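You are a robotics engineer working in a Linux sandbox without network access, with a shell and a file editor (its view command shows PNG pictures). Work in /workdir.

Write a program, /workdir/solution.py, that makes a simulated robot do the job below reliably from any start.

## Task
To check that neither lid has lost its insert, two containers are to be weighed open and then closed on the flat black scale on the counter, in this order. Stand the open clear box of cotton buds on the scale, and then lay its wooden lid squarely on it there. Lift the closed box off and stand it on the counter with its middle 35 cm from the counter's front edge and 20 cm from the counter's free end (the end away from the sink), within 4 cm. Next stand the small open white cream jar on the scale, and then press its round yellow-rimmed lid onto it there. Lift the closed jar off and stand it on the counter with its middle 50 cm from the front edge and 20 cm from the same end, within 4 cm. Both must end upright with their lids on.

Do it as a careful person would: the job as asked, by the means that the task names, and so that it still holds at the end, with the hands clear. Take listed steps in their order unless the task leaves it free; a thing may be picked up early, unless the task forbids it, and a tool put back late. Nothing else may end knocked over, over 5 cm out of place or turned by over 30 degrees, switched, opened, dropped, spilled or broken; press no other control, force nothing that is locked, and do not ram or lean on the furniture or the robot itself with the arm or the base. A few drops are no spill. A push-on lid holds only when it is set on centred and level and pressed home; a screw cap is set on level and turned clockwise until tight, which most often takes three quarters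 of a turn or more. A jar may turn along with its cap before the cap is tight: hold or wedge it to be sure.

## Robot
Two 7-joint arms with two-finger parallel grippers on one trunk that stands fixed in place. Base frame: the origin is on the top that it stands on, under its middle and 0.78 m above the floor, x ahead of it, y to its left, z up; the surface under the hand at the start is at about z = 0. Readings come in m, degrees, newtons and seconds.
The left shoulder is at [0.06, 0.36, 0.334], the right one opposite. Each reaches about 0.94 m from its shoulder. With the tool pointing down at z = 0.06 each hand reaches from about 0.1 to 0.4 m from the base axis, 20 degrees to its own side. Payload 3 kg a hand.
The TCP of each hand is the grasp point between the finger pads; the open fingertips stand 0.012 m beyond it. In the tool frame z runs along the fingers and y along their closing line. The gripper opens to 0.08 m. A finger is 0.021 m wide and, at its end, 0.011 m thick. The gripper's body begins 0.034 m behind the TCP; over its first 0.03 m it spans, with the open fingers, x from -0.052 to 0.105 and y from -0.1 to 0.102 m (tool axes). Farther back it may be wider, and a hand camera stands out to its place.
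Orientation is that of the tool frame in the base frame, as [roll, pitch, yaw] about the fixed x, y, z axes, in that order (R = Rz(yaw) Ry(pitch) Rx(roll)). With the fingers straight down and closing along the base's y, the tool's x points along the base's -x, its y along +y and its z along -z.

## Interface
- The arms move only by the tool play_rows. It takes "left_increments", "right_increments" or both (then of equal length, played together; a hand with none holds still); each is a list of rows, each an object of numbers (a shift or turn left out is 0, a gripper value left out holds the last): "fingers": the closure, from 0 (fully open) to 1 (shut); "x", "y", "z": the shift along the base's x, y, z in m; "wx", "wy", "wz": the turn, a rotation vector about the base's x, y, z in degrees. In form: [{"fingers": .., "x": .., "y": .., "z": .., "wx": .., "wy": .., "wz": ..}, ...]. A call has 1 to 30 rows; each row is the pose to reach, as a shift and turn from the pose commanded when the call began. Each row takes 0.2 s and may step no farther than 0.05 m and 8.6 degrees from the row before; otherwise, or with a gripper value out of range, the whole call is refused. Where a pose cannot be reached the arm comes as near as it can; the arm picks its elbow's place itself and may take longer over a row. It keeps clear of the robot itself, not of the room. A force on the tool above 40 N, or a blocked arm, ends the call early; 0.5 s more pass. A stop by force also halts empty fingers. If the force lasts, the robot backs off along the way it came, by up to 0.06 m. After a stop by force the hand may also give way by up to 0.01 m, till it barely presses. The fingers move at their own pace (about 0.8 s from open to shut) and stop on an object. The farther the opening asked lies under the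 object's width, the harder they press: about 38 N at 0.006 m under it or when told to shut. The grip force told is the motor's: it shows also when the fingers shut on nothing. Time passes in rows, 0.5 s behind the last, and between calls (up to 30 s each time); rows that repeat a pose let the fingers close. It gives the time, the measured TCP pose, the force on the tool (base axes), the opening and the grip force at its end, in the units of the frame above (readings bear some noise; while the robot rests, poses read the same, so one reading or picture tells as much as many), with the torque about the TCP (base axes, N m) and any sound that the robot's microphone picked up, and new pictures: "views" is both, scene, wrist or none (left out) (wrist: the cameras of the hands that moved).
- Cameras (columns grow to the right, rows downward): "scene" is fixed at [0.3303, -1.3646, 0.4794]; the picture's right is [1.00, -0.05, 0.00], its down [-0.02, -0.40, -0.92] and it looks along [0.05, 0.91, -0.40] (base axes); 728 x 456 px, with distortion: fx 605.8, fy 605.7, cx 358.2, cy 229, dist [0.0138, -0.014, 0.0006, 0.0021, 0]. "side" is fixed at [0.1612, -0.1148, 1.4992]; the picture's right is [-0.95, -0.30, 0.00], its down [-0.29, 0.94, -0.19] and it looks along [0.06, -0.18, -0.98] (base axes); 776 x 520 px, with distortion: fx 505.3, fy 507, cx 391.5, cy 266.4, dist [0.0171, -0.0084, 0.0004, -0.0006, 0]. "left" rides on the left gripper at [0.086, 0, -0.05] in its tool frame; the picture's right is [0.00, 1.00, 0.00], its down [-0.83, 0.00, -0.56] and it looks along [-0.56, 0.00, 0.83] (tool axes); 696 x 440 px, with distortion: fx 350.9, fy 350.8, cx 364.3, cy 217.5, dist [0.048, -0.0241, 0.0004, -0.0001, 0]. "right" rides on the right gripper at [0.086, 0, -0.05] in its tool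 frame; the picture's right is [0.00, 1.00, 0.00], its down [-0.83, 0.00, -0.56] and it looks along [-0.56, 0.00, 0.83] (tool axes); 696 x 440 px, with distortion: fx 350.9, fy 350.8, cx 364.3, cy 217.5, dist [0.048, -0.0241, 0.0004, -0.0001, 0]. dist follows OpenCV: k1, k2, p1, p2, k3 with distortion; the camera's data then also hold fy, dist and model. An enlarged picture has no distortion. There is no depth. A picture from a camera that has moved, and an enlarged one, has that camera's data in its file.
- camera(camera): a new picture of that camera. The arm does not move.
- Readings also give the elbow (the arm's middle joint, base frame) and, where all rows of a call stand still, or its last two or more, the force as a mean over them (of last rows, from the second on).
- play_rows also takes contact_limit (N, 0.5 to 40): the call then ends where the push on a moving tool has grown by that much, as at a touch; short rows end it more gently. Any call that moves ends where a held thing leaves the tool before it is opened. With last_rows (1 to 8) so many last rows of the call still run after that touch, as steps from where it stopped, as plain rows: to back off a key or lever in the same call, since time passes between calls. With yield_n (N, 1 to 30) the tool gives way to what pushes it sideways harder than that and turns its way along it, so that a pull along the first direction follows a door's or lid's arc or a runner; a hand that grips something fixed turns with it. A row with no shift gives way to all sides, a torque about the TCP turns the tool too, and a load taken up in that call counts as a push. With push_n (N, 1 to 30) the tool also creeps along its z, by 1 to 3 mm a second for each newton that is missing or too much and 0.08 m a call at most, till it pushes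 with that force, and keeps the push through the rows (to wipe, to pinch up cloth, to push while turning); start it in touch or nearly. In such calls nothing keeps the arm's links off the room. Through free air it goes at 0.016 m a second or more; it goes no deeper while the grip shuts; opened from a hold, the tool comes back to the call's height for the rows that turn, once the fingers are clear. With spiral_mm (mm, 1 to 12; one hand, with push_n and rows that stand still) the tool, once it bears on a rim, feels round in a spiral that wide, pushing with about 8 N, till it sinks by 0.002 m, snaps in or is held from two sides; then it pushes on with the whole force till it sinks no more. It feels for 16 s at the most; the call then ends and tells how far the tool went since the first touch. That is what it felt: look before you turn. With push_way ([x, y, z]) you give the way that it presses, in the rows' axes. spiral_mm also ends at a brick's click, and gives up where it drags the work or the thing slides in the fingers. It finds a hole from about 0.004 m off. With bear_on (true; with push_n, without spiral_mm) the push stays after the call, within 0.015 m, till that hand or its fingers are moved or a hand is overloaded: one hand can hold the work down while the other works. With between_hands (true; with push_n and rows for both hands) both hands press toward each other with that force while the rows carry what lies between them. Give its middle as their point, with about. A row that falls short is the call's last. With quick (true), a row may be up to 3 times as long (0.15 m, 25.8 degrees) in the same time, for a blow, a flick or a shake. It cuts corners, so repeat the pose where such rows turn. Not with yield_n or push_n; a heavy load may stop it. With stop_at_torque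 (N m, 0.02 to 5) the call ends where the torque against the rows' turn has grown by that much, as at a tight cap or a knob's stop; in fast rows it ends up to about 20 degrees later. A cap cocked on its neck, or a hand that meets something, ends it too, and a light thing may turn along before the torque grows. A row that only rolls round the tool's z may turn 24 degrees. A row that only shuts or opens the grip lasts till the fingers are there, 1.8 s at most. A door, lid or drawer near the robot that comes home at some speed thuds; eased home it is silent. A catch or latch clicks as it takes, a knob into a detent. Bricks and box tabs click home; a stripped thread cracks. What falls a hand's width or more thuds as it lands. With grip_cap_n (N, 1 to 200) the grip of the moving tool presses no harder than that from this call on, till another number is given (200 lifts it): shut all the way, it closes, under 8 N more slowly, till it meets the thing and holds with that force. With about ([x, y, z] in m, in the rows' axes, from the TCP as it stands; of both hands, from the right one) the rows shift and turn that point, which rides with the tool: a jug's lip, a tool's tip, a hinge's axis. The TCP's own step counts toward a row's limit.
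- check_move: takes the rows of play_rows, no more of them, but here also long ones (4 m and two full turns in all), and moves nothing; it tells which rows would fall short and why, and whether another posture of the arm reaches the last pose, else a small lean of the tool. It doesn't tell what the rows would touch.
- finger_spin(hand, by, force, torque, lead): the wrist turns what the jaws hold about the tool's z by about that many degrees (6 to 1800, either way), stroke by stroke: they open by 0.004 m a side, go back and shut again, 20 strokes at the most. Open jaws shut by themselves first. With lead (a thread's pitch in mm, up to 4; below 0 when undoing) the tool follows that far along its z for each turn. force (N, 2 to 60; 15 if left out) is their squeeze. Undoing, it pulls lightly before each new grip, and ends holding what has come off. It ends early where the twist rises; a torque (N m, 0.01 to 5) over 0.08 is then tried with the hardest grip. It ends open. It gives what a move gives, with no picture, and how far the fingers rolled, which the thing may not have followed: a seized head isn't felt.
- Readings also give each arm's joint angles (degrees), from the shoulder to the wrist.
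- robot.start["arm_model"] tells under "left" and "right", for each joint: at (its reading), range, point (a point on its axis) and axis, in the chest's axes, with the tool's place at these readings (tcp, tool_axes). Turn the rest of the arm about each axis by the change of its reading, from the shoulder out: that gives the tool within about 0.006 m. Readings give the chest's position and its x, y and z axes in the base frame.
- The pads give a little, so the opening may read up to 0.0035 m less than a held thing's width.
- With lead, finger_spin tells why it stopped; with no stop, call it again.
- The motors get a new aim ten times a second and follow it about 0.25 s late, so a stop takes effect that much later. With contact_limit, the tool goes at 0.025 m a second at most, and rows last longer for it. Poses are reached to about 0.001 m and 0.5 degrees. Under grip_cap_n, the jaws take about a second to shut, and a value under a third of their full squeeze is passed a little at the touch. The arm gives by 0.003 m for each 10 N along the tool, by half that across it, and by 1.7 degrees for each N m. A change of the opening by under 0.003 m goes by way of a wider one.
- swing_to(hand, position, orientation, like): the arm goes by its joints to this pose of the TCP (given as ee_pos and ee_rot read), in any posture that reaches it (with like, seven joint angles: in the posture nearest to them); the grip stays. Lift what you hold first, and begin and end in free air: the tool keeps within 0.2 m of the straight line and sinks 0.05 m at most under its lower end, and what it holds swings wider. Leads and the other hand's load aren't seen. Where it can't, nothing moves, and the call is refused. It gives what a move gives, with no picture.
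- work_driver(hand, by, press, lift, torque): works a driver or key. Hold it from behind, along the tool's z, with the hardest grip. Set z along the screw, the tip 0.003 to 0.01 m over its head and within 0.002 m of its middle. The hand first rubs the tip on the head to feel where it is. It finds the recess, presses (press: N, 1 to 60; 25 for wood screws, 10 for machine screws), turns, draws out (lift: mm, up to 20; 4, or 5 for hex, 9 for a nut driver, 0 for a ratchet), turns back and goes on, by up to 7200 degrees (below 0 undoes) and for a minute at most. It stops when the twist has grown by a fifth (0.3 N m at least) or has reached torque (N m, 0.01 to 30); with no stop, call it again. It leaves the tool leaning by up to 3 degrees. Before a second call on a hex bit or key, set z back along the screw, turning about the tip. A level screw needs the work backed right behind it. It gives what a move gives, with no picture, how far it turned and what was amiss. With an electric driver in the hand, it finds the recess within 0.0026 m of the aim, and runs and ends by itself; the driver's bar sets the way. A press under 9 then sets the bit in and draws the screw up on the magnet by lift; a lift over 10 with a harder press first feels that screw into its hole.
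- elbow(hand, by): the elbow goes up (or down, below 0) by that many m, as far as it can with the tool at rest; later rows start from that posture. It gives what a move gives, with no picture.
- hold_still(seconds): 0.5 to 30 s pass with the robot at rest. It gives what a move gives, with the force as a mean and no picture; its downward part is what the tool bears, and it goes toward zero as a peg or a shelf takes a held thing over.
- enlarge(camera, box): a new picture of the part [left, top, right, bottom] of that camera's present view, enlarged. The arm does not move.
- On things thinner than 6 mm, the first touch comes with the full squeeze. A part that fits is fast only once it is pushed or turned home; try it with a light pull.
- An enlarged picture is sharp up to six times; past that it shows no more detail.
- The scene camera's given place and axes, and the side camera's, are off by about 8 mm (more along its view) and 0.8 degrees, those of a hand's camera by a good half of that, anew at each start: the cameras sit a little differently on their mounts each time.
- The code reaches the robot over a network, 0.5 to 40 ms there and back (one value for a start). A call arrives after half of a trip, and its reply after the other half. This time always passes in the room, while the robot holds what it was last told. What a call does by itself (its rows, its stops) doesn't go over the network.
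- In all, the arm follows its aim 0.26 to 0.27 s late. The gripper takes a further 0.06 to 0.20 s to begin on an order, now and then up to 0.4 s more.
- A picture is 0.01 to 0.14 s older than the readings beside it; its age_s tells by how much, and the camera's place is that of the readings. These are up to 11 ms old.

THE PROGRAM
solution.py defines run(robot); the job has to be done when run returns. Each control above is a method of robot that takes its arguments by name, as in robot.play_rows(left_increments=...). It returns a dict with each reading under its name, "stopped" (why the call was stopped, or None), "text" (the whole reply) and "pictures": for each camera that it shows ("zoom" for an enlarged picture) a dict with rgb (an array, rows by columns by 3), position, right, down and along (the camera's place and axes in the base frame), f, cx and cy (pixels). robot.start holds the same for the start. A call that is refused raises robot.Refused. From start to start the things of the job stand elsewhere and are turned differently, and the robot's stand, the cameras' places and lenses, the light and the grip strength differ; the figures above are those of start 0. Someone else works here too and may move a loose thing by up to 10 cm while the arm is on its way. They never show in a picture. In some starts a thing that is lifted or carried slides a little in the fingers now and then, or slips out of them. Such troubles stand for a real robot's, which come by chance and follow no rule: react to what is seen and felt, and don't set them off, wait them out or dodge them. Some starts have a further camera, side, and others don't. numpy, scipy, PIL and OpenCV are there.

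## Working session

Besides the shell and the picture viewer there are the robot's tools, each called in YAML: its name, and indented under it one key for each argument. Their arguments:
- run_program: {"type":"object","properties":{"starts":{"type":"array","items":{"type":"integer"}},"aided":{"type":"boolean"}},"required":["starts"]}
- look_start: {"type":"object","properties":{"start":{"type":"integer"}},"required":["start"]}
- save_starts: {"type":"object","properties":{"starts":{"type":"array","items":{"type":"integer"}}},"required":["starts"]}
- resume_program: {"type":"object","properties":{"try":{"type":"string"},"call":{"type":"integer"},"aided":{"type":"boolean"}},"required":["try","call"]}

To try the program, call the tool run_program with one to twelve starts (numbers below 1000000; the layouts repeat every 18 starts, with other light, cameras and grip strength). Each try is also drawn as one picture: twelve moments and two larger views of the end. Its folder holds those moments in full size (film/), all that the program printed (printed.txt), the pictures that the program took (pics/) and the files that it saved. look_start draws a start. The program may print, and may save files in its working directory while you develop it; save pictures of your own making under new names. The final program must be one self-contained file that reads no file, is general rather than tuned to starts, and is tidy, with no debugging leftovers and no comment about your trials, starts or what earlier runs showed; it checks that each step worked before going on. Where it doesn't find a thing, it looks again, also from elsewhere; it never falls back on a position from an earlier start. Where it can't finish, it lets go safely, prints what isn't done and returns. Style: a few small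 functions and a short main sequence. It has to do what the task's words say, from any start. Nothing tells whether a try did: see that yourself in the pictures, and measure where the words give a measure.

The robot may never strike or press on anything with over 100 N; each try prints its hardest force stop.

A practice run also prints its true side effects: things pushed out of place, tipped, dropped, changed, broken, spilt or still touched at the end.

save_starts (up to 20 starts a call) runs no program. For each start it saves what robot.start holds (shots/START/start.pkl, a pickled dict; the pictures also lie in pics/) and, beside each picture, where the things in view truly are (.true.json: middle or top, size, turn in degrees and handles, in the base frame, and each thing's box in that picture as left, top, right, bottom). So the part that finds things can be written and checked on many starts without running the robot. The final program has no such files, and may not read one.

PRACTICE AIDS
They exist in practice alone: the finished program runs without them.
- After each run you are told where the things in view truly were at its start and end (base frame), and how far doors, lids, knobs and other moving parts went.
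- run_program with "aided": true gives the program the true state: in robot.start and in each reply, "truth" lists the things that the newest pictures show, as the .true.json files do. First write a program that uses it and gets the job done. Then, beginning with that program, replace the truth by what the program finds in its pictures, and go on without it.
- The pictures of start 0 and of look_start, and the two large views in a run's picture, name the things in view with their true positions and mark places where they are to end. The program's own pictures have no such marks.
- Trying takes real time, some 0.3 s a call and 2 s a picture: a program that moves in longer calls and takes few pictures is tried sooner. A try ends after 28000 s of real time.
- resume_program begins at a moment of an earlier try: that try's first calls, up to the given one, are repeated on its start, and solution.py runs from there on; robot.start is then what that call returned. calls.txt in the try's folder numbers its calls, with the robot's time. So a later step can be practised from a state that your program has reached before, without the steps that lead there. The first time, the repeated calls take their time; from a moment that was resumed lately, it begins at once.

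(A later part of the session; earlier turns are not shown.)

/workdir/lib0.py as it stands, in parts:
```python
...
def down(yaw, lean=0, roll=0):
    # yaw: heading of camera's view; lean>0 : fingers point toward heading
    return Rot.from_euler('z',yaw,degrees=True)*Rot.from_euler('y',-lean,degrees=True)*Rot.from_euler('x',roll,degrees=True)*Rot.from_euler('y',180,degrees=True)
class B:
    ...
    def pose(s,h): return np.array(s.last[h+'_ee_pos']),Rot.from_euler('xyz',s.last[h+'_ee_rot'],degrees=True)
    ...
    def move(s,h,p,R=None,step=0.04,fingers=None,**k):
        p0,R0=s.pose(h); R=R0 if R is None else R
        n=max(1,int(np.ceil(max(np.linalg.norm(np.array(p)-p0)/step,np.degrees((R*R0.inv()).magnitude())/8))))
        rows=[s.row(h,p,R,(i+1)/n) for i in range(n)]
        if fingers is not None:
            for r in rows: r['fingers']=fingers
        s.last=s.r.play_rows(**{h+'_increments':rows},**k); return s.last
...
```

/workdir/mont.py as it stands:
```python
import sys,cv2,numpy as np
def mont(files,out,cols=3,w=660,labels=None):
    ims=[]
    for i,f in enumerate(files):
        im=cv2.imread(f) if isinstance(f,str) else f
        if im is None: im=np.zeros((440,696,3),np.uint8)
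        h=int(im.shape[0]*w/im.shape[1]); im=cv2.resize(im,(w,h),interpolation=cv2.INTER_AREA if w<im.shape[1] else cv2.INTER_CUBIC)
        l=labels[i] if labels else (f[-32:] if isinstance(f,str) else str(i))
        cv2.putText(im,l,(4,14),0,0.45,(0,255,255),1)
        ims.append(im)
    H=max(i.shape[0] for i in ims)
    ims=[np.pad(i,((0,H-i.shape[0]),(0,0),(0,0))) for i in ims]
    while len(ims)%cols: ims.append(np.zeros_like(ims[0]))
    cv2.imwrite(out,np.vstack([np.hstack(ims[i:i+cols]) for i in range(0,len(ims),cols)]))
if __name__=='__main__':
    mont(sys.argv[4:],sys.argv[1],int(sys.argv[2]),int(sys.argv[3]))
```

run_program:
  starts: [13]
  aided: true

```text
start 13: the program ran to its end; ended at 24 s after 334 calls; force stops 0; side effects: none; picture: runs/004_start13/film.png
truly, at the start (base frame, m): cotton bud box middle [0.494, 0.19, 0.02], turned -153.0 degrees; bathroom scale pan top [0.27, 0.028, 0.024], turned 0.0 degrees; cotton bud box lid middle [0.489, 0.067, 0.006], turned 14.0 degrees; bathroom counter top [0.32, 0.385, 0.0], turned 0.0 degrees; body butter jar middle [-0.014, 0.14, 0.025], turned -138.0 degrees; lid middle [0.61, 0.31, 0.202], turned -90.0 degrees; conditioner bottle flip lid middle [0.61, -0.16, 0.2], turned to -0.0 degrees (shut 0.0, open 150.0); mouthwash bottle middle [0.61, 0.31, 0.107], turned -90.0 degrees; conditioner bottle middle [0.61, -0.16, 0.097], turned -90.0 degrees; cotton bud middle [0.505, 0.173, 0.006], turned -154.0 degrees; cotton bud middle [0.506, 0.167, 0.006], turned -154.0 degrees; cotton bud middle [0.499, 0.176, 0.006], turned -153.0 degrees; cotton bud middle [0.498, 0.182, 0.006], turned -153.0 degrees; cotton bud middle [0.497, 0.188, 0.006], turned -153.0 degrees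; cotton bud middle [0.491, 0.192, 0.006], turned -154.0 degrees; cotton bud middle [0.49, 0.198, 0.006], turned -154.0 degrees
truly, at the end (base frame, m): cotton bud box middle [0.494, 0.19, 0.02], turned -153.0 degrees; bathroom scale pan top [0.27, 0.028, 0.024], turned 0.0 degrees; cotton bud box lid middle [0.489, 0.067, 0.006], turned 14.0 degrees; bathroom counter top [0.32, 0.385, 0.0], turned 0.0 degrees; body butter jar middle [-0.014, 0.14, 0.025], turned -138.0 degrees; bathroom scale middle [0.27, 0.01, 0.012], turned 0.0 degrees; toothbrush middle [0.34, 0.31, 0.008], turned 8.0 degrees; cotton bud middle [0.491, 0.192, 0.006], turned -154.0 degrees; cotton bud middle [0.483, 0.207, 0.006], turned -153.0 degrees; cotton bud middle [0.499, 0.176, 0.006], turned -153.0 degrees; cotton bud middle [0.49, 0.198, 0.006], turned -154.0 degrees; cotton bud middle [0.498, 0.182, 0.006], turned -153.0 degrees; cotton bud middle [0.482, 0.213, 0.006], turned -153.0 degrees; cotton bud middle [0.489, 0.204, 0.006], turned -153.0 degrees; cotton bud middle [0.497, 0.188, 0.006], turned -153.0 degrees; cotton bud middle [0.506, 0.167, 0.006], turned -154.0 degrees
truly, parts that move: conditioner bottle flip lid turns from 0 (shut) to 150 (open) degrees: -0 at the start, -0 to -0 on the way, -0 at the end; soap pump slides from 0 (shut) to 16 (open) mm: -0 at the start, -0 to -0 on the way, -0 at the end; tilting mirror glass turns from 0 (shut) to 40 (open) degrees: 0 at the start, 0 to 0 on the way, 0 at the end; hair dryer switch slides from 0 (shut) to 12 (open) mm: -0 at the start, -0 to -0 on the way, -0 at the end
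7          -98:r2body95         -68:r2j2,464         -38:r2j486          
    -35 -128:r2body137        -98:r3body25         -68:r3body24         -38:r2body41        
    -45 -128:r2body128        -98:r3body48         -68:OK               -38:r2body32        
left (-0.014, 0.14) -109
    -15 -139:OK               -109:OK               -79:OK               -49:OK              
    -25 -139:r3body15         -109:r2body54         -79:r3body49         -49:r2body35        
    -35 -139:r2body132        -109:r2body82         -79:r2body18         -49:r2body57        
    -45 -139:r2body172        -109:r2body96         -79:r2body83         -49:r2body59        
left (0.0, 0.219) -113
    -15 -143:r1j430           -113:r2j4222          -83:r2j4197          -53:r2j4186         
    -25 -143:r1j424           -113:r2j2,4177        -83:r2body118        -53:r2j2,4116       
    -35 -143:r1j2,410         -113:OK               -83:OK               -53:r2body51        
    -45 -143:r2body194        -113:r2body76*        -83:r3body8          -53:r2body37        
left (0.138, -0.136)
      0 0:OK               -45:OK               -70:OK               -90:OK               -110:OK               -135:OK              
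     15 0:r3body44*        -45:OK               -70:OK               -90:OK               -110:OK               -135:OK              
left (0.111, -0.226)
      0 0:r2body68         -45:r2body73         -70:r2othera58       -90:r2othera58       -110:r2othera60       -135:r2othera59      
     15 0:r2othera94       -45:r2body71         -70:r2body40         -90:r3body70         -110:r3body65*        -135:r3body65        
left (0.054, -0.15)
      0 0:r2body34         -45:r2body33*        -70:r2body23*        -90:r2body21*        -110:r2body22*        -135:r2body9*        
     15 0:r2body81         -45:r2body10         -70:OK               -90:r2body11         -110:r2body34*        -135:OK              
left (0.28, -0.35)
      0 0:r2othera52*      -45:r2othera51*      -70:r2othera40*      -90:r2othera42*      -110:r2othera40*      -135:r2othera39*     
     15 0:r2othera51       -45:OK               -70:OK               -90:OK               -110:OK               -135:OK              
left (0.43, -0.35)
      0 0:r3thearm12       -45:OK               -70:OK               -90:OK               -110:OK               -135:OK              
     15 0:OK               -45:OK               -70:OK               -90:OK               -110:OK               -135:OK
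```

```bash
cd /workdir; grep -v -E "_ft_|finger|contact|chest" runs/004_start13/printed.txt | tr -s ' ' | head -110
```

```text
t: 10.6
left_ee_pos: [0.1214, 0.798, 0.4458]
left_ee_rot: [-179.9, -0.3, -99.9]
left_joint angles: [-33.4, -29.0, -39.5, 123.4, -18.1, 80.4, 14.0]
left_elbow: [-0.0503, 0.3488, 0.6417]
right_ee_pos: [0.3501, 0.0006, 0.1987]
right_ee_rot: [-179.9, -0.2, -110.1]
right_joint angles: [30.8, -2.4, 20.5, 143.4, 1.1, 39.1, -19.5]
right_elbow: [0.0991, -0.3031, 0.6535]
right joints allow a turn about the tool's z of: [140.0, -190.0]
right (0.017, 0.18)
 -15 45:r2body155 70:r2othera165 90:r2othera188 110:r2othera210 135:r2othera222 165:r2othera216 
 0 45:r2body151 70:r2othera126* 90:r2othera126* 110:r2othera126* 135:r2othera126 165:r2othera123 
 15 45:r2body146* 70:r2body48 90:r2body45 110:r2body33 135:r2body34 165:r2body106 
every row is in reach
 30 45:r2body120* 70:r3body63 90:r2body81 110:r2body36* 135:OK 165:r2body93 
right (0.074, 0.224)
 -15 45:r2body143 70:r2othera164 90:r2othera164 110:r2othera164 135:r1othera9 165:r1othera16 
 0 45:r2body143 70:r2body147 90:r2othera120 110:r2othera120 135:r2othera120 165:r2othera119 
 15 45:r2body145 70:r2body140 90:r2body10 110:r3body66 135:r2body28 165:r2body76 
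 30 45:r2body148 70:r2body125 90:OK 110:OK 135:r2body15 165:r2body66 
right (0.024, 0.136)
 -15 45:r2othera75* 70:r2othera124* 90:r2othera151* 110:r2othera167 135:r2othera169* 165:r2body80 
 0 45:r2body67 70:r2body56 90:r2body55 110:r2body56 135:r2body44 165:r2body33 
 15 45:r2body33 70:r2body11 90:r3body42 110:r2body23* 135:r2body21 165:r3body10 
 30 45:r2body62 70:r2body45 90:r2body12 110:r3body17 135:r2body5 165:OK 
right (0.04, 0.215)
 -15 45:r2body167 70:r2body186 90:r2othera174 110:r2othera196 135:r1othera6 165:r1othera12 
 0 45:r2body168 70:r2body169 90:r2othera148 110:r2othera146 135:r2othera148 165:r2othera146 
 15 45:r2body168 70:r2body159 90:r2body21* 110:r3body59 135:r2body54 165:r2body107 
 30 45:r2body168 70:r2body127* 90:r2body28 110:OK 135:r2body37 165:r2body96 
right (-0.014, 0.14)
 -15 45:r2othera121* 70:r2othera166* 90:r2othera194* 110:r2othera211* 135:r2othera214* 165:r2body110 
 0 45:r2body97 70:r2body99 90:r2body87 110:r2body89 135:r2body76 165:r2body76 
 15 45:r2body77 70:r2body45 90:r2body44 110:r2body67 135:r2body55 165:r2body44 
 30 45:r2body95 70:r2body74 90:r2body55 110:r3body70 135:r2body42 165:r3body42 
right (0.0, 0.219)
 -15 45:r2body217 70:r2body229 90:r2othera215 110:r2othera238 135:r1othera8 165:r1othera13 
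 0 45:r2body212 70:r2body215 90:r2othera190 110:r2othera190 135:r2othera191 165:r2othera190 
 15 45:r2body215 70:r2body207 90:r2body51* 110:r2body39 135:r2body97 165:r2body149 
 30 45:r2body216 70:r2body188* 90:r2body63* 110:r2body39 135:r2body83 165:r2body137 
right (0.174, 0.247)
 -15 45:r1othera12 70:r1othera24 90:r1othera24 110:r1othera12 135:r1othera17 165:r1othera30 
 0 45:r2body62 70:r2body62 90:r2body52 110:r2othera32 135:r2othera32 165:r2othera31 
 15 45:r2body65 70:r2body60 90:r2body37 110:OK 135:OK 165:OK 
 30 45:r2body73 70:r2body57 90:OK 110:OK 135:OK 165:OK 
t: 23.7
left_ee_pos: [0.3009, 0.1018, 0.2]
left_ee_rot: [-179.6, -0.1, 130.1]
left_joint angles: [35.3, -21.4, 12.9, 162.8, 8.3, 38.5, -9.0]
left_elbow: [0.0178, 0.3697, 0.6578]
right_ee_pos: [0.2459, -0.6987, 0.4513]
right_ee_rot: [-179.7, 0.0, 120.0]
right_joint angles: [-26.1, -36.1, -26.7, 131.3, -15.8, 82.1, 13.9]
right_elbow: [-0.0709, -0.3387, 0.6296]
left joints allow a turn about the tool's z of: [250.0, -170.0]
left (0.017, 0.18) -103
 -15 -133:r2j4174* -103:r2body128 -73:r2body106* -43:r2j4113 
 -25 -133:OK -103:OK -73:OK -43:r2body48 
 -35 -133:OK -103:r2body26 -73:OK -43:OK 
 -45 -133:r2body117* -103:r2body52 -73:OK -43:OK 
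left (0.074, 0.224) -84
 -15 -114:r1j2,48 -84:r2j4133 -54:r2j4121 -24:r2j4131 
 -25 -114:r2j2,4119 -84:r2j2,466 -54:r2j457 -24:r2j480 
 -35 -114:r2body85 -84:r3body25 -54:r3body25 -24:r2body41 
 -45 -114:OK -84:OK -54:OK -24:r2j433 
left (0.024, 0.136) -99
 -15 -129:OK -99:OK -69:OK -39:r2body54 
 -25 -129:r2body36 -99:r2body3 -69:r3body9 -39:r3body44 
 -35 -129:r2body87 -99:r2body24 -69:r2body24 -39:r2body6 
 -45 -129:r2body114 -99:r2body35 -69:r2body55 -39:r2body24 
left (0.04, 0.215) -98
 -15 -128:r1j414 -98:r2j4166 -68:r2j4145 -38:r2j4145 
 -25 -128:r2j4177 -98:r2body95 -68:r2j2,464 -38:r2j486 
 -35 -128:r2body137 -98:r3body25 -68:r3body24 -38:r2body41 
 -45 -128:r2body128 -98:r3body48 -68:OK -38:r2body32 
left (-0.014, 0.14) -109
 -15 -139:OK -109:OK -79:OK -49:OK 
 -25 -139:r3body15 -109:r2body54 -79:r3body49 -49:r2body35 
 -35 -139:r2body132 -109:r2body82 -79:r2body18 -49:r2body57 
 -45 -139:r2body172 -109:r2body96 -79:r2body83 -49:r2body59 
left (0.0, 0.219) -113
 -15 -143:r1j430 -113:r2j4222 -83:r2j4197 -53:r2j4186 
 -25 -143:r1j424 -113:r2j2,4177 -83:r2body118 -53:r2j2,4116 
 -35 -143:r1j2,410 -113:OK -83:OK -53:r2body51 
 -45 -143:r2body194 -113:r2body76* -83:r3body8 -53:r2body37 
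left (0.138, -0.136)
 0 0:OK -45:OK -70:OK -90:OK -110:OK -135:OK 
 15 0:r3body44* -45:OK -70:OK -90:OK -110:OK -135:OK 
left (0.111, -0.226)
 0 0:r2body68 -45:r2body73 -70:r2othera58 -90:r2othera58 -110:r2othera60 -135:r2othera59 
 15 0:r2othera94 -45:r2body71 -70:r2body40 -90:r3body70 -110:r3body65* -135:r3body65 
left (0.054, -0.15)
 0 0:r2body34 -45:r2body33* -70:r2body23* -90:r2body21* -110:r2body22* -135:r2body9* 
 15 0:r2body81 -45:r2body10 -70:OK -90:r2body11 -110:r2body34* -135:OK 
left (0.28, -0.35)
 0 0:r2othera52* -45:r2othera51* -70:r2othera40* -90:r2othera42* -110:r2othera40* -135:r2othera39* 
 15 0:r2othera51 -45:OK -70:OK -90:OK -110:OK -135:OK 
left (0.43, -0.35)
 0 0:r3thearm12 -45:OK -70:OK -90:OK -110:OK -135:OK 
 15 0:OK -45:OK -70:OK -90:OK -110:OK -135:OK 
```

```bash
cd /workdir; cat >> lib0.py <<'E'
def fmt(r,h): return f"pos {r[h+'_ee_pos']} rot {r[h+'_ee_rot']} F {r[h+'_contact_force']} T {r[h+'_ft_torque']} gap {r[h+'_finger_gap']} gf {r[h+'_finger_force']} stop {r['stopped']} | "+' ; '.join(l for l in r['text'].split('\n') if not l.startswith(('left_','right_','t:','chest','left joints','right joints')))
def grip(b,h,f,**k):
    b.last=b.r.play_rows(**{h+'_increments':[{'fingers':f}]*2},**k); print('grip',fmt(b.last,h)); return b.last
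def settle(b,h,p,R):
    for i in range(3):
        b.move(h,p,R)
        q,Q=b.pose(h)
        if np.linalg.norm(q-p)<0.0005: break
    print('settle',i,(q-p).round(4),(Q*R.inv()).as_rotvec(degrees=True).round(2))
def look(b,h,name,names=()):
    r=b.r.camera(camera=h); pickle.dump((r['pictures'][h],r.get('truth')),open(name+'.pkl','wb'))
    T={}
    for t in r.get('truth',[]):
        n=t['name']
        if n=='lid' and t['size'][0]>0.05: n='ylid'
        T[n]=t
        if n in names: print('   ',name,n,t['centre'],t['size'],t['yaw'],t['tilt'],t['foot_top_z'])
    return T
def zoom(b,cam,p,half=0.08):
    c=b.r.start['pictures'][cam]; d=np.array(p)-c['position']; z=d@c['along']
    u=d@c['right']/z*c['f']+c['cx']; v=d@c['down']/z*c['f']+c['cy']; s=half/z*c['f']
    H,W=c['rgb'].shape[:2]
    b.r.enlarge(camera=cam,box=[int(max(0,u-s)),int(max(0,v-s*.63)),int(min(W,u+s)),int(min(H,v+s*.63))])
def view(b,h,target,dist,yaw,lean):
    R=down(yaw,lean); al=R.apply([-0.5627,0,0.8266]); cam=np.array(target)-al*dist
    return b.move(h,cam-R.apply([0.086,0,-0.05]),R)
BOX,WL,JAR,YL='cotton bud box','cotton bud box lid','body butter jar','ylid'
E
cat lib0.py > solution.py; cat >> solution.py <<'E'
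def run(robot):
    b=B(robot); h='left'
    T={t['name']:t for t in robot.start['truth']}
    box=np.array(T[BOX]['centre']); lid=np.array(T[WL]['centre']); jar=np.array(T[JAR]['centre'])
    ys=T['bathroom scale pan']['top'][1]-0.018; S=np.array([0.29,ys+0.02,0.024]); up=np.array([0,0,1.])
    for a,s in (('left',1),('right',-1)):
        p,R=b.pose(a); b.move(a,p+[-0.03,0,0.12]); b.move(a,[0.38,0.45*s,0.5],down(0))
    b.move(h,[0.36,0.1,0.3]); R=down(0)
    b.move(h,[*box[:2],0.11],R); look(b,h,'box_hover',[BOX])
    settle(b,h,np.array([*box[:2],0.06]),R)
    print(fmt(b.move(h,[*box[:2],0.022],R,step=0.01,contact_limit=5),h))
    grip(b,h,1); look(b,h,'box_grip',[BOX])
    b.move(h,[*box[:2],0.06],R,step=0.015); print(robot.hold_still(seconds=1)['left_mean force'])
    b.move(h,[*S[:2],0.06],R,step=0.025); look(b,h,'box_carry',[BOX])
    print(fmt(b.move(h,[*S[:2],0.04],R,step=0.004,contact_limit=2),h))
    grip(b,h,0); b.move(h,[*S[:2],0.14],R); look(b,h,'box_scale',[BOX])
    view(b,h,S+0.04*up,0.17,0,-34); t=look(b,h,'box_scale_top',[BOX]); bx=np.array(t[BOX]['centre'])
    R=down(3)
    b.move(h,[*lid[:2],0.09],R); look(b,h,'lid_hover',[WL])
    settle(b,h,np.array([*lid[:2],0.04]),R)
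    print(fmt(b.move(h,[*lid[:2],0.008],R,step=0.005,contact_limit=3),h))
    settle(b,h,np.array([*lid[:2],0.016]),R)
    grip(b,h,1); look(b,h,'lid_grip',[WL])
    b.move(h,[*lid[:2],0.1],R,step=0.015); print(robot.hold_still(seconds=1)['left_mean force'])
    R=down(0)
    b.move(h,[*bx[:2],0.1],R,step=0.025); look(b,h,'lid_carry',[WL,BOX]); zoom(b,'scene',S+0.06*up)
    for off in ([0.004,0],[0.002,0],[0,0.003],[0,0.0015],[0,0]):
        settle(b,h,np.array([*(bx[:2]+off),0.086]),R)
        print(off,fmt(b.move(h,[*(bx[:2]+off),0.066],R,step=0.002,contact_limit=3),h))
        t=look(b,h,'lid_on%d%d'%(off[0]*1e4,off[1]*1e4),[WL,BOX]); bx=np.array(t[BOX]['centre'])
    zoom(b,'scene',S+0.06*up)
    grip(b,h,0); b.move(h,[*S[:2],0.16],R); look(b,h,'closed',[BOX,WL]); zoom(b,'scene',S+0.06*up)
    R=down(0)
    settle(b,h,np.array([*bx[:2],0.09]),R)
    print(fmt(b.move(h,[*bx[:2],0.024+0.022],R,step=0.01,contact_limit=5),h))
    grip(b,h,1); look(b,h,'closed_grip',[BOX,WL]); zoom(b,'scene',S+0.06*up)
    b.move(h,[*bx[:2],0.06],R,step=0.015); G=np.array([0.3,ys-0.26])
    b.move(h,[*G,0.06],down(-60),step=0.025); look(b,h,'closed_carry',[BOX,WL])
    print(fmt(b.move(h,[*G,0.015],step=0.004,contact_limit=2),h))
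    grip(b,h,0); b.move(h,[*G,0.12]); look(b,h,'closed_goal',[BOX,WL])
    b.move(h,[*S[:2],0.14],down(-30))
    R=down(-40,-25)
    print(fmt(b.move(h,[*jar[:2],0.1],R),h)); look(b,h,'jar_hover',[JAR])
    print(fmt(b.move(h,[*jar[:2],0.033],R,step=0.01,contact_limit=5),h))
    grip(b,h,1); look(b,h,'jar_grip',[JAR])
    b.move(h,[*jar[:2],0.07],R,step=0.015); print(robot.hold_still(seconds=1)['left_mean force'])
    b.move(h,[*S[:2],0.07],R,step=0.025); look(b,h,'jar_carry',[JAR]); zoom(b,'scene',S+0.06*up)
    print(fmt(b.move(h,[*S[:2],0.05],R,step=0.004,contact_limit=2),h))
    grip(b,h,0); b.move(h,[*S[:2],0.15],R); look(b,h,'jar_scale',[JAR])
    view(b,h,S+0.05*up,0.17,0,-34); t=look(b,h,'jar_scale_top',[JAR]); jx=np.array(t[JAR]['centre'])
    yl=np.array([0.51,ys-0.07]); R=down(-40)
    b.move(h,[*yl,0.09],R); t=look(b,h,'yl_hover',[YL]); yl=np.array(t[YL]['centre'][:2])
    settle(b,h,np.array([*yl,0.04]),R)
    settle(b,h,np.array([*yl,0.0145]),R)
    grip(b,h,1); look(b,h,'yl_grip',[YL])
    b.move(h,[*yl,0.1],R,step=0.015)
    b.move(h,[*jx[:2],0.1],R,step=0.025); look(b,h,'yl_carry',[YL,JAR]); zoom(b,'scene',S+0.06*up)
    settle(b,h,np.array([*jx[:2],0.092]),R)
    for lim in (2,5,8,10):
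        print(lim,fmt(b.move(h,b.pose(h)[0]-0.02*up,R,step=0.002,contact_limit=lim),h))
        look(b,h,'yl_on%d'%lim,[YL,JAR])
    zoom(b,'scene',S+0.06*up)
    b.move(h,b.pose(h)[0]+0.005*up); grip(b,h,0); b.move(h,[*S[:2],0.16],R); look(b,h,'jar_closed',[JAR,YL]); zoom(b,'scene',S+0.06*up)
E
```

```text
(no output)
```

run_program:
  starts: [5]
  aided: true

```text
start 5: the program ran to its end; ended at 124 s after 128 calls; force stops 0; side effects: none; picture: runs/005_start5/film.png
truly, at the start (base frame, m): cotton bud box middle [0.475, 0.16, 0.02], turned 0.0 degrees; bathroom scale pan top [0.27, -0.022, 0.024], turned 0.0 degrees; cotton bud box lid middle [0.537, 0.054, 0.006], turned -177.0 degrees; bathroom counter top [0.32, 0.335, 0.0], turned 0.0 degrees; body butter jar middle [0.265, 0.18, 0.025], turned -133.0 degrees; lid middle [0.61, 0.26, 0.202], turned -90.0 degrees; conditioner bottle flip lid middle [0.61, -0.21, 0.2], turned to -0.0 degrees (shut 0.0, open 150.0); mouthwash bottle middle [0.61, 0.26, 0.107], turned -90.0 degrees; conditioner bottle middle [0.61, -0.21, 0.097], turned -90.0 degrees; toothpaste tube middle [0.63, 0.4, 0.083], turned -90.0 degrees; tumbler middle [0.5, 0.35, 0.046], turned -90.0 degrees; lid middle [0.51, -0.11, 0.005], turned 0.0 degrees; cotton bud middle [0.475, 0.186, 0.006], turned 0.0 degrees; soap pump middle [0.414, 0.47, 0.165], slid to -0.0 (shut 0.0, open 0.016); cotton bud middle [0.473, 0.18, 0.006], turned 0.0 degrees; cotton bud middle [0.477, 0.174, 0.006], turned 0.0 degrees
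truly, at the end (base frame, m): cotton bud box middle [0.287, -0.253, 0.02], turned -59.0 degrees; bathroom scale pan top [0.27, -0.022, 0.024], turned 0.0 degrees; cotton bud box lid middle [0.315, -0.321, 0.027], turned 121.0 degrees; bathroom counter top [0.32, 0.335, 0.0], turned 0.0 degrees; body butter jar middle [0.291, -0.02, 0.049], turned -133.0 degrees; lid middle [0.291, -0.02, 0.073], turned 0.0 degrees; bathroom scale middle [0.27, -0.04, 0.012], turned 0.0 degrees; cotton bud middle [0.308, -0.243, 0.006], turned -60.0 degrees; cotton bud middle [0.303, -0.244, 0.006], turned -60.0 degrees; cotton bud middle [0.299, -0.25, 0.006], turned -59.0 degrees; cotton bud middle [0.294, -0.251, 0.006], turned -59.0 degrees; cotton bud middle [0.288, -0.252, 0.006], turned -59.0 degrees; cotton bud middle [0.285, -0.259, 0.006], turned -59.0 degrees; cotton bud middle [0.279, -0.26, 0.006], turned -60.0 degrees; cotton bud middle [0.273, -0.263, 0.006], turned -59.0 degrees; cotton bud middle [0.269, -0.27, 0.006], turned -61.0 degrees
truly, parts that move: conditioner bottle flip lid turns from 0 (shut) to 150 (open) degrees: -0 at the start, -0 to -0 on the way, -0 at the end; soap pump slides from 0 (shut) to 16 (open) mm: -0 at the start, -0 to -0 on the way, -0 at the end; tilting mirror glass turns from 0 (shut) to 40 (open) degrees: 0 at the start, 0 to 0 on the way, 0 at the end
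w 4 (left hand): the force on the tool changed by as much as was asked; the commanded pose now lies on the row's line, as far along as the tool got
    yl_on2 body butter jar [0.291, -0.02, 0.049] [0.064, 0.064, 0.049] -133.0 0 [0.024, 0.073]
    yl_on2 ylid [0.291, -0.019, 0.078] [0.072, 0.072, 0.01] 0.0 1 [0.073, 0.083]
5 pos [0.2905, -0.0194, 0.0873] rot [179.9, -0.3, 139.9] F [0.7, 0.6, 0.1] T [0.01, -0.01, -0.02] gap 0.071 gf 28.1 stop stopped in row 3 (left hand): the force on the tool changed by as much as was asked; the commanded pose now lies on the row's line, as far along as the tool got | stopped in row 3 (left hand): the force on the tool changed by as much as was asked; the commanded pose now lies on the row's line, as far along as the tool got
    yl_on5 body butter jar [0.291, -0.02, 0.049] [0.064, 0.064, 0.049] -133.0 0 [0.024, 0.073]
    yl_on5 ylid [0.291, -0.02, 0.078] [0.072, 0.072, 0.01] 0.0 1 [0.072, 0.083]
8 pos [0.2907, -0.0193, 0.0832] rot [-179.7, 0.1, 139.9] F [0.3, 0.1, 1.3] T [-0.01, 0.01, 0.02] gap 0.071 gf 27.9 stop stopped in row 5 (left hand): the force on the tool changed by as much as was asked; the commanded pose now lies on the row's line, as far along as the tool got | stopped in row 5 (left hand): the force on the tool changed by as much as was asked; the commanded pose now lies on the row's line, as far along as the tool got
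    yl_on8 body butter jar [0.291, -0.019, 0.049] [0.064, 0.064, 0.049] -133.0 0 [0.024, 0.073]
    yl_on8 ylid [0.291, -0.02, 0.073] [0.072, 0.072, 0.01] 0.0 0 [0.069, 0.078]
10 pos [0.2901, -0.0197, 0.083] rot [-179.7, 0.1, 139.9] F [-0.3, 0.3, 0.9] T [0.0, 0.04, 0.01] gap 0.071 gf 27.7 stop stopped in row 4 (left hand): the force on the tool changed by as much as was asked; the commanded pose now lies on the row's line, as far along as the tool got | stopped in row 4 (left hand): the force on the tool changed by as much as was asked; the commanded pose now lies on the row's line, as far along as the tool got
    yl_on10 body butter jar [0.291, -0.02, 0.049] [0.064, 0.064, 0.049] -133.0 0 [0.024, 0.073]
    yl_on10 ylid [0.291, -0.02, 0.073] [0.072, 0.072, 0.01] 0.0 0 [0.069, 0.078]
grip pos [0.2899, -0.0196, 0.0872] rot [180.0, 0.4, 140.0] F [-0.5, -0.4, 0.0] T [-0.02, -0.01, 0.01] gap 0.0802 gf 0.1 stop None | 
    jar_closed body butter jar [0.291, -0.02, 0.049] [0.064, 0.064, 0.049] -133.0 0 [0.024, 0.073]
    jar_closed ylid [0.291, -0.02, 0.073] [0.072, 0.072, 0.01] 0.0 0 [0.069, 0.078]
```

```bash
cd /workdir; sed -e 's/the force on the tool changed by as much as was asked; the commanded pose now lies on the row.s line, as far along as the tool got/TOUCH/g' -e 's/| stopped in row . (left hand): TOUCH//' -e 's/cotton bud //' -e 's/body butter //' -e 's/\[0.0[0-9]*, 0.0[67][0-9]*, 0.0[14][0-9]*\]//' runs/005_start5/printed.txt | head -84; python3 mont.py v/a.png 5 400 $(ls runs/005_start5/pics/*.png | grep -v 000_ | head -25)
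```

```text
    box_hover box [0.475, 0.16, 0.02]  0.0 0 [0.0, 0.04]
settle 1 [-0.0002  0.0002  0.0003] [-0.  0. -0.]
pos [0.4732, 0.1611, 0.0214] rot [-180.0, 0.0, 180.0] F [-0.6, -0.5, 0.4] T [0.02, -0.02, 0.0] gap 0.0798 gf 0.1 stop None | 
grip pos [0.4731, 0.161, 0.0215] rot [-180.0, 0.0, 180.0] F [0.4, -0.2, 0.2] T [-0.01, 0.01, 0.06] gap 0.0695 gf 27.9 stop None | 
    box_grip box [0.475, 0.161, 0.02]  0.0 0 [0.0, 0.04]
[-0.06, -0.05, -0.66]
    box_carry box [0.294, -0.024, 0.045]  0.0 1 [0.024, 0.066]
pos [0.2913, -0.0233, 0.0611] rot [179.9, 0.4, -180.0] F [0.4, -0.3, 0.9] T [0.04, -0.01, -0.03] gap 0.0693 gf 27.6 stop stopped in row 2 (left hand): TOUCH 
grip pos [0.2912, -0.023, 0.0609] rot [-180.0, 0.3, -180.0] F [-0.4, 0.1, -0.3] T [0.01, -0.02, 0.0] gap 0.0801 gf 0.1 stop None | 
    box_scale box [0.294, -0.023, 0.044]  0.0 0 [0.024, 0.064]
    box_scale_top box [0.294, -0.023, 0.044]  0.0 0 [0.024, 0.064]
    lid_hover box lid [0.537, 0.054, 0.006]  -177.0 0 [0.0, 0.011]
settle 2 [ 0.0004 -0.0008  0.0005] [ 0.2  -0.09 -0.1 ]
pos [0.5374, 0.0547, 0.0122] rot [-179.8, -0.1, -177.1] F [0.4, 0.2, 0.0] T [0.05, -0.02, 0.01] gap 0.0801 gf 0.0 stop stopped in row 7 (left hand): TOUCH 
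settle 2 [ 0.0006 -0.0004  0.    ] [ 0.22 -0.39  0.4 ]
grip pos [0.5375, 0.0536, 0.0159] rot [179.8, 0.4, -176.6] F [-0.6, 0.1, -0.6] T [-0.02, -0.03, -0.01] gap 0.0711 gf 27.9 stop None | 
    lid_grip box lid [0.537, 0.054, 0.006]  -177.0 0 [0.0, 0.011]
[-0.09, 0.16, -0.34]
    lid_carry box [0.294, -0.023, 0.044]  0.0 0 [0.024, 0.064]
    lid_carry box lid [0.296, -0.023, 0.089]  179.0 1 [0.083, 0.096]
settle 2 [-0.0004 -0.0002 -0.0011] [-0.1 -0.1 -0.3]
[0.004, 0] pos [0.2971, -0.0235, 0.0802] rot [-179.9, 0.1, -179.8] F [0.6, 0.2, -0.1] T [0.01, -0.01, 0.01] gap 0.0711 gf 28.3 stop stopped in row 4 (left hand): TOUCH 
    lid_on400 box [0.294, -0.023, 0.044]  0.0 0 [0.024, 0.064]
    lid_on400 box lid [0.296, -0.023, 0.07]  180.0 0 [0.064, 0.076]
settle 0 [-0.0004 -0.0001 -0.0002] [-0.1  0.4 -0.3]
[0.002, 0] pos [0.295, -0.0228, 0.0762] rot [180.0, 0.1, -179.8] F [-0.2, 0.2, 1.1] T [0.01, -0.02, -0.01] gap 0.0711 gf 27.7 stop stopped in row 7 (left hand): TOUCH 
    lid_on200 box [0.295, -0.023, 0.044]  0.0 0 [0.024, 0.064]
    lid_on200 box lid [0.294, -0.023, 0.066]  180.0 0 [0.06, 0.071]
settle 2 [-0.0012 -0.0001  0.0001] [0.  0.  0.2]
[0, 0.003] pos [0.2957, -0.0208, 0.0799] rot [179.9, 0.0, -179.8] F [0.6, 0.6, 1.1] T [0.05, -0.01, -0.01] gap 0.0711 gf 28.0 stop stopped in row 6 (left hand): TOUCH 
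    lid_on030 box [0.295, -0.023, 0.044]  0.0 0 [0.024, 0.064]
    lid_on030 box lid [0.295, -0.021, 0.07]  180.0 0 [0.064, 0.075]
settle 2 [ 0.      0.0007 -0.0003] [0.1 0.  0.2]
[0, 0.0015] pos [0.295, -0.0213, 0.0761] rot [179.9, 0.1, -179.8] F [0.3, 0.1, 0.3] T [-0.02, 0.01, -0.01] gap 0.0711 gf 28.2 stop stopped in row 7 (left hand): TOUCH 
    lid_on015 box [0.295, -0.023, 0.044]  0.0 0 [0.024, 0.064]
    lid_on015 box lid [0.295, -0.021, 0.066]  180.0 0 [0.06, 0.071]
settle 2 [-0.0001 -0.0004 -0.0006] [-0.2  0.  -0.1]
[0, 0] pos [0.2954, -0.0242, 0.076] rot [179.7, 0.1, 179.9] F [-0.5, -0.5, 0.0] T [-0.01, -0.02, -0.02] gap 0.0711 gf 28.0 stop stopped in row 8 (left hand): TOUCH 
    lid_on00 box [0.295, -0.023, 0.044]  0.0 0 [0.024, 0.064]
    lid_on00 box lid [0.295, -0.024, 0.066]  180.0 0 [0.06, 0.071]
grip pos [0.2953, -0.0242, 0.076] rot [179.7, 0.1, 179.9] F [0.3, 0.8, -0.5] T [-0.02, 0.01, -0.03] gap 0.0803 gf 0.1 stop None | 
    closed box [0.295, -0.023, 0.044]  0.0 0 [0.024, 0.064]
    closed box lid [0.295, -0.024, 0.066]  180.0 0 [0.06, 0.071]
settle 2 [ 0.0005 -0.0007 -0.0002] [0.1 0.  0.3]
pos [0.2941, -0.0234, 0.0452] rot [179.9, 0.0, 179.8] F [0.2, 0.1, -0.6] T [-0.02, 0.04, 0.01] gap 0.0803 gf 0.1 stop None | 
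grip pos [0.2941, -0.0234, 0.0453] rot [179.9, 0.0, 179.8] F [0.2, 0.4, 0.1] T [0.03, 0.03, -0.01] gap 0.0708 gf 28.1 stop None | 
    closed_grip box [0.295, -0.023, 0.044]  0.0 0 [0.024, 0.064]
    closed_grip box lid [0.295, -0.023, 0.066]  180.0 0 [0.06, 0.071]
    closed_carry box [0.286, -0.253, 0.02]  -59.0 0 [0.0, 0.04]
    closed_carry box lid [0.301, -0.301, 0.079]  120.0 0 [0.073, 0.084]
pos [0.3023, -0.3016, 0.0516] rot [179.8, 0.2, 119.9] F [0.0, -0.3, 0.7] T [-0.02, -0.02, 0.01] gap 0.0708 gf 27.7 stop stopped in row 4 (left hand): TOUCH 
grip pos [0.3012, -0.3012, 0.0519] rot [179.8, 0.2, 119.9] F [-0.4, 0.4, 1.0] T [0.02, -0.01, 0.04] gap 0.0799 gf 0.1 stop None | 
    closed_goal box [0.287, -0.253, 0.02]  -59.0 0 [0.0, 0.04]
    closed_goal box lid [0.315, -0.321, 0.027]  121.0 35 [-0.003, 0.058]
pos [0.2653, 0.1789, 0.0997] rot [180.0, -25.2, 140.1] F [0.6, -0.4, -1.4] T [0.05, 0.01, 0.0] gap 0.0799 gf 0.1 stop None | 
    jar_hover jar [0.265, 0.18, 0.025]  -133.0 0 [0.0, 0.049]
pos [0.2648, 0.1796, 0.032] rot [179.5, -25.0, 140.3] F [0.2, 0.1, -0.2] T [-0.01, -0.02, 0.02] gap 0.0799 gf 0.0 stop None | 
grip pos [0.2656, 0.1798, 0.032] rot [179.6, -24.9, 139.9] F [-1.0, 0.4, 0.1] T [-0.01, -0.03, -0.01] gap 0.0631 gf 27.8 stop None | 
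    jar_grip jar [0.265, 0.18, 0.025]  -133.0 0 [0.0, 0.049]
[0.14, 0.09, -1.42]
    jar_carry jar [0.292, -0.018, 0.064]  -133.0 1 [0.039, 0.089]
pos [0.2907, -0.0203, 0.0559] rot [-179.8, -25.0, 139.7] F [-1.3, 0.1, 0.4] T [0.01, -0.05, 0.01] gap 0.0631 gf 27.6 stop stopped in row 6 (left hand): TOUCH 
grip pos [0.2908, -0.0203, 0.0559] rot [-179.8, -25.0, 140.2] F [0.3, -0.5, -0.1] T [0.0, 0.01, 0.01] gap 0.0801 gf 0.0 stop None | 
    jar_scale jar [0.291, -0.02, 0.049]  -133.0 0 [0.024, 0.073]
    jar_scale_top jar [0.291, -0.02, 0.049]  -133.0 0 [0.024, 0.073]
    yl_hover ylid [0.51, -0.11, 0.005]  0.0 0 [0.0, 0.01]
settle 2 [0.0003 0.0008 0.0007] [-0.31  0.26  0.1 ]
settle 2 [0.     0.0003 0.    ] [-0.33 -0.24  0.1 ]
grip pos [0.5103, -0.1094, 0.0142] rot [-179.6, 0.1, 140.1] F [0.0, -0.4, 1.2] T [0.02, 0.0, -0.02] gap 0.071 gf 28.0 stop None | 
    yl_grip ylid [0.511, -0.11, 0.005]  0.0 0 [0.0, 0.01]
    yl_carry jar [0.291, -0.02, 0.049]  -133.0 0 [0.024, 0.073]
    yl_carry ylid [0.293, -0.022, 0.092]  -1.0 0 [0.086, 0.097]
settle 2 [-0.0006  0.0002  0.0001] [ 0.21  0.09 -0.1 ]
2 pos [0.2905, -0.0189, 0.0877] rot [179.9, -0.2, 139.9] F [-0.8, -0.8, 1.0] T [-0.03, 0.06, -0.01] gap 0.071 gf 28.1 stop stopped in row 4 (left hand): TOUCH 
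    yl_on2 jar [0.291, -0.02, 0.049]  -133.0 0 [0.024, 0.073]
    yl_on2 ylid [0.291, -0.019, 0.078]  0.0 1 [0.073, 0.083]
5 pos [0.2905, -0.0194, 0.0873] rot [179.9, -0.3, 139.9] F [0.7, 0.6, 0.1] T [0.01, -0.01, -0.02] gap 0.071 gf 28.1 stop stopped in row 3 (left hand): TOUCH 
    yl_on5 jar [0.291, -0.02, 0.049]  -133.0 0 [0.024, 0.073]
    yl_on5 ylid [0.291, -0.02, 0.078]  0.0 1 [0.072, 0.083]
8 pos [0.2907, -0.0193, 0.0832] rot [-179.7, 0.1, 139.9] F [0.3, 0.1, 1.3] T [-0.01, 0.01, 0.02] gap 0.071 gf 27.9 stop stopped in row 5 (left hand): TOUCH 
    yl_on8 jar [0.291, -0.019, 0.049]  -133.0 0 [0.024, 0.073]
    yl_on8 ylid [0.291, -0.02, 0.073]  0.0 0 [0.069, 0.078]
10 pos [0.2901, -0.0197, 0.083] rot [-179.7, 0.1, 139.9] F [-0.3, 0.3, 0.9] T [0.0, 0.04, 0.01] gap 0.071 gf 27.7 stop stopped in row 4 (left hand): TOUCH 
    yl_on10 jar [0.291, -0.02, 0.049]  -133.0 0 [0.024, 0.073]
```

View /workdir/v/a.png

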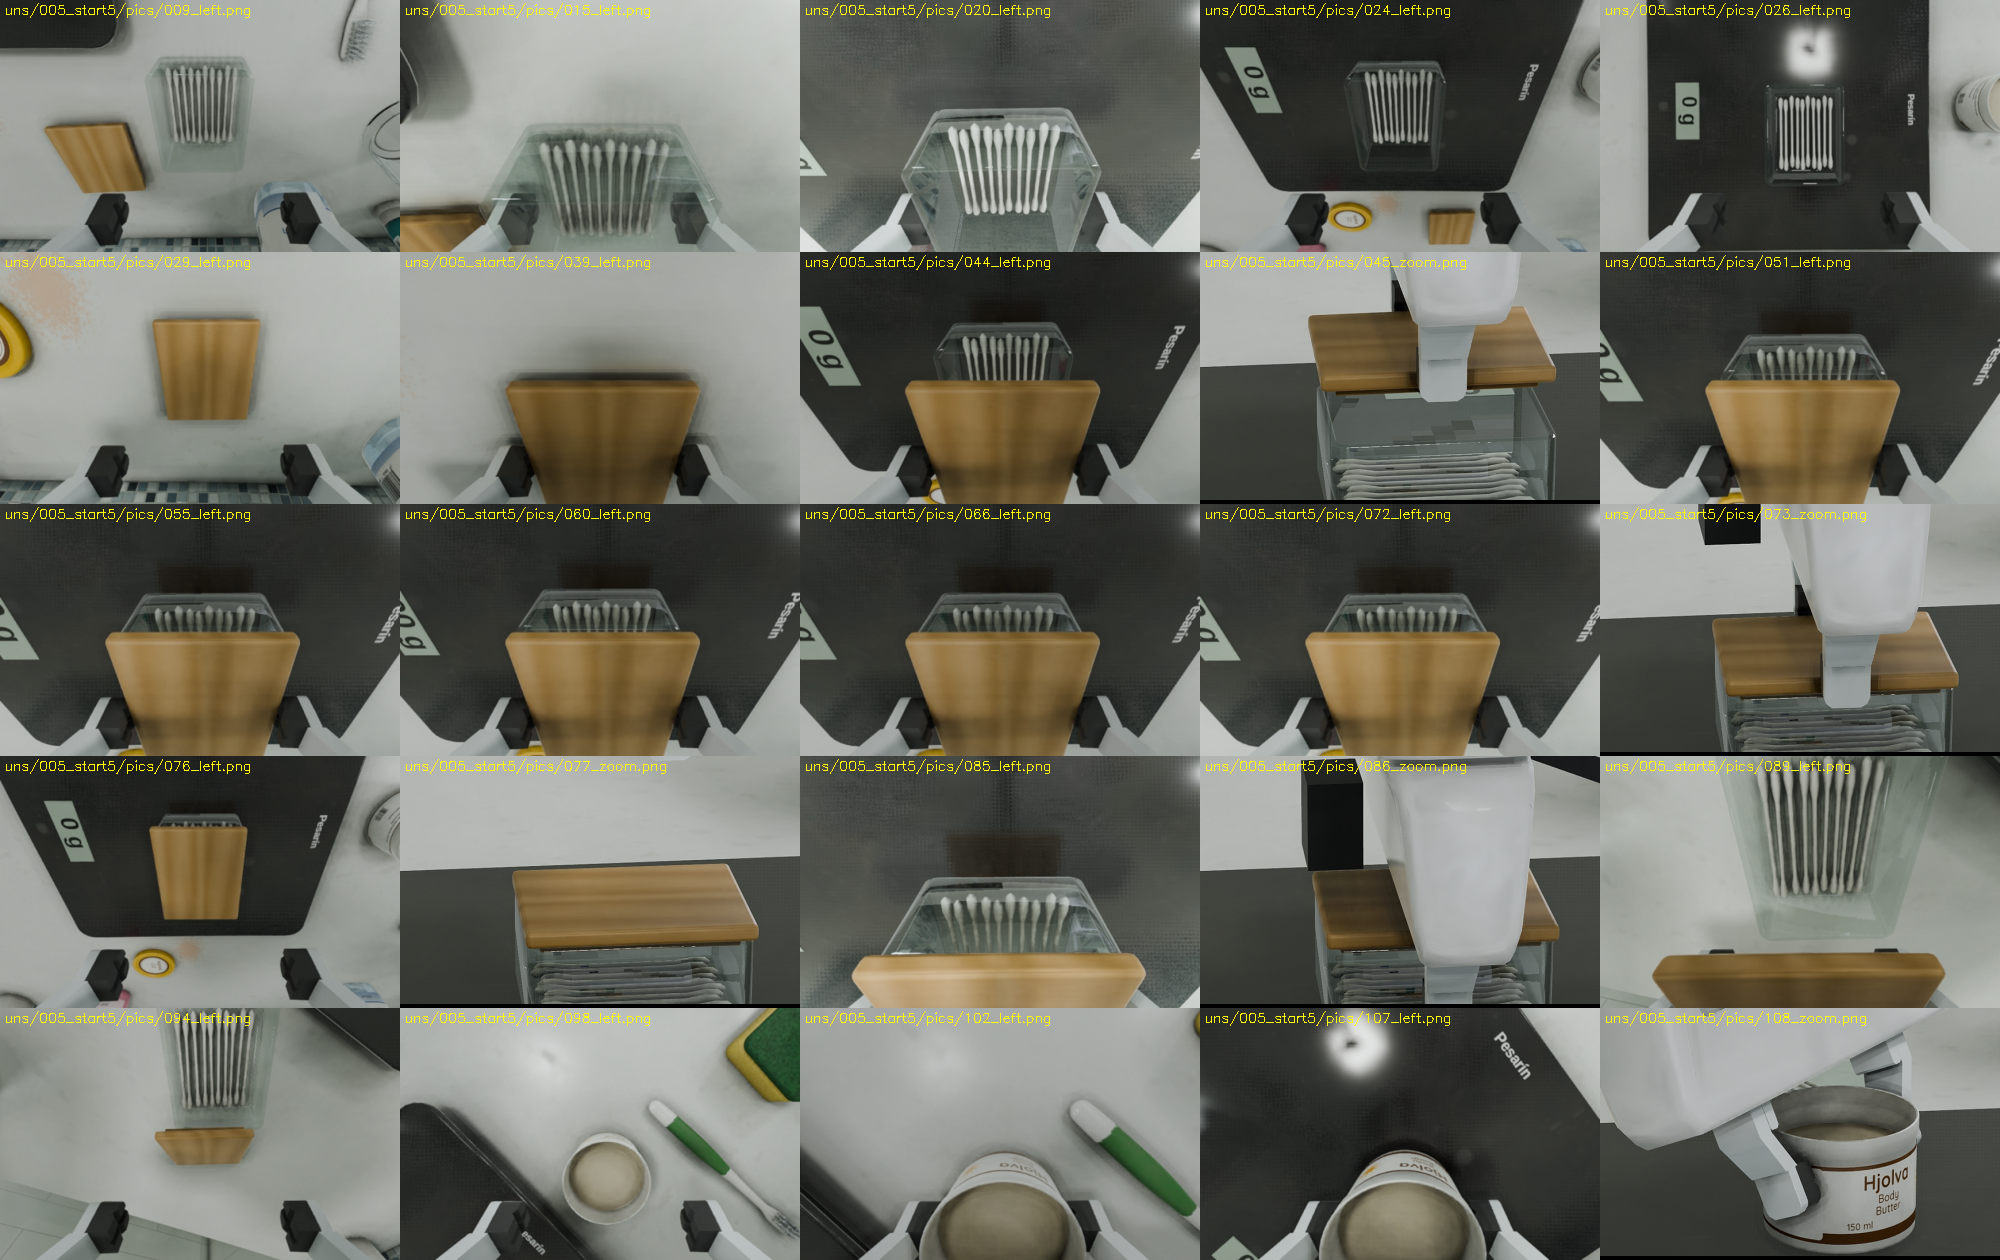

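```bash
cd /workdir; sed -n 66,82p runs/005_start5/calls.txt; cat lib0.py > solution.py; cat >> solution.py <<'E'
def run(robot):
    b=B(robot); h='left'; S=np.array([0.295,-0.023])
    b.move(h,[*S,0.15],down(0))
    def probe(dx,z,lean,tag,cap=None):
        R=down(0,lean); p=np.array([S[0]+dx,S[1],0.024+z])
        b.move(h,p+[0,0,0.045],R)
        r=b.move(h,p,R,step=0.01,contact_limit=4); st=r['stopped']
        b.last=r=robot.play_rows(left_increments=[{'fingers':1}]*3)
        g=r['left_finger_gap']; q=b.pose(h)[0]
        print(tag,'dx',dx,'z',round(q[2]-0.024,4),'lean',lean,'touch' if st else '','gap',g,r['left_finger_force'])
        if tag: look(b,h,tag,[BOX,WL])
        b.last=robot.play_rows(left_increments=[{'fingers':0}]*2)
        b.move(h,p+[0,0,0.045],R)
    for z in (0.038,0.034,0.031,0.028,0.025,0.022,0.018,0.014): probe(0,z,0,'')
    for z in (0.03,0.026): probe(0,z,-20,'')
    probe(0.03,0.02,-30,'')
    probe(0.035,0.02,-40,'')
    probe(0.033,0.022,-50,'a')
    b.move(h,[0.36,0.1,0.2],down(90))
    b.last=robot.play_rows(left_increments=[{'fingers':0.8}]*2)
    zoom(b,'scene',[0.36,0.1,0.21],0.06)
    b.move(h,[0.36,0.1,0.2],down(0)); zoom(b,'scene',[0.36,0.1,0.23],0.14)
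E
```

```text
66 66.6 s enlarge
67 67.5 s play_rows
68 68.3 s play_rows
69 69.0 s play_rows
70 71.4 s play_rows
71 73.0 s play_rows
72 73.1 s camera
73 73.1 s enlarge
74 73.9 s play_rows
75 76.8 s play_rows
76 76.9 s camera
77 78.2 s play_rows
78 79.3 s play_rows
79 80.3 s play_rows
80 80.3 s camera
81 82.3 s play_rows
82 84.1 s play_rows
```

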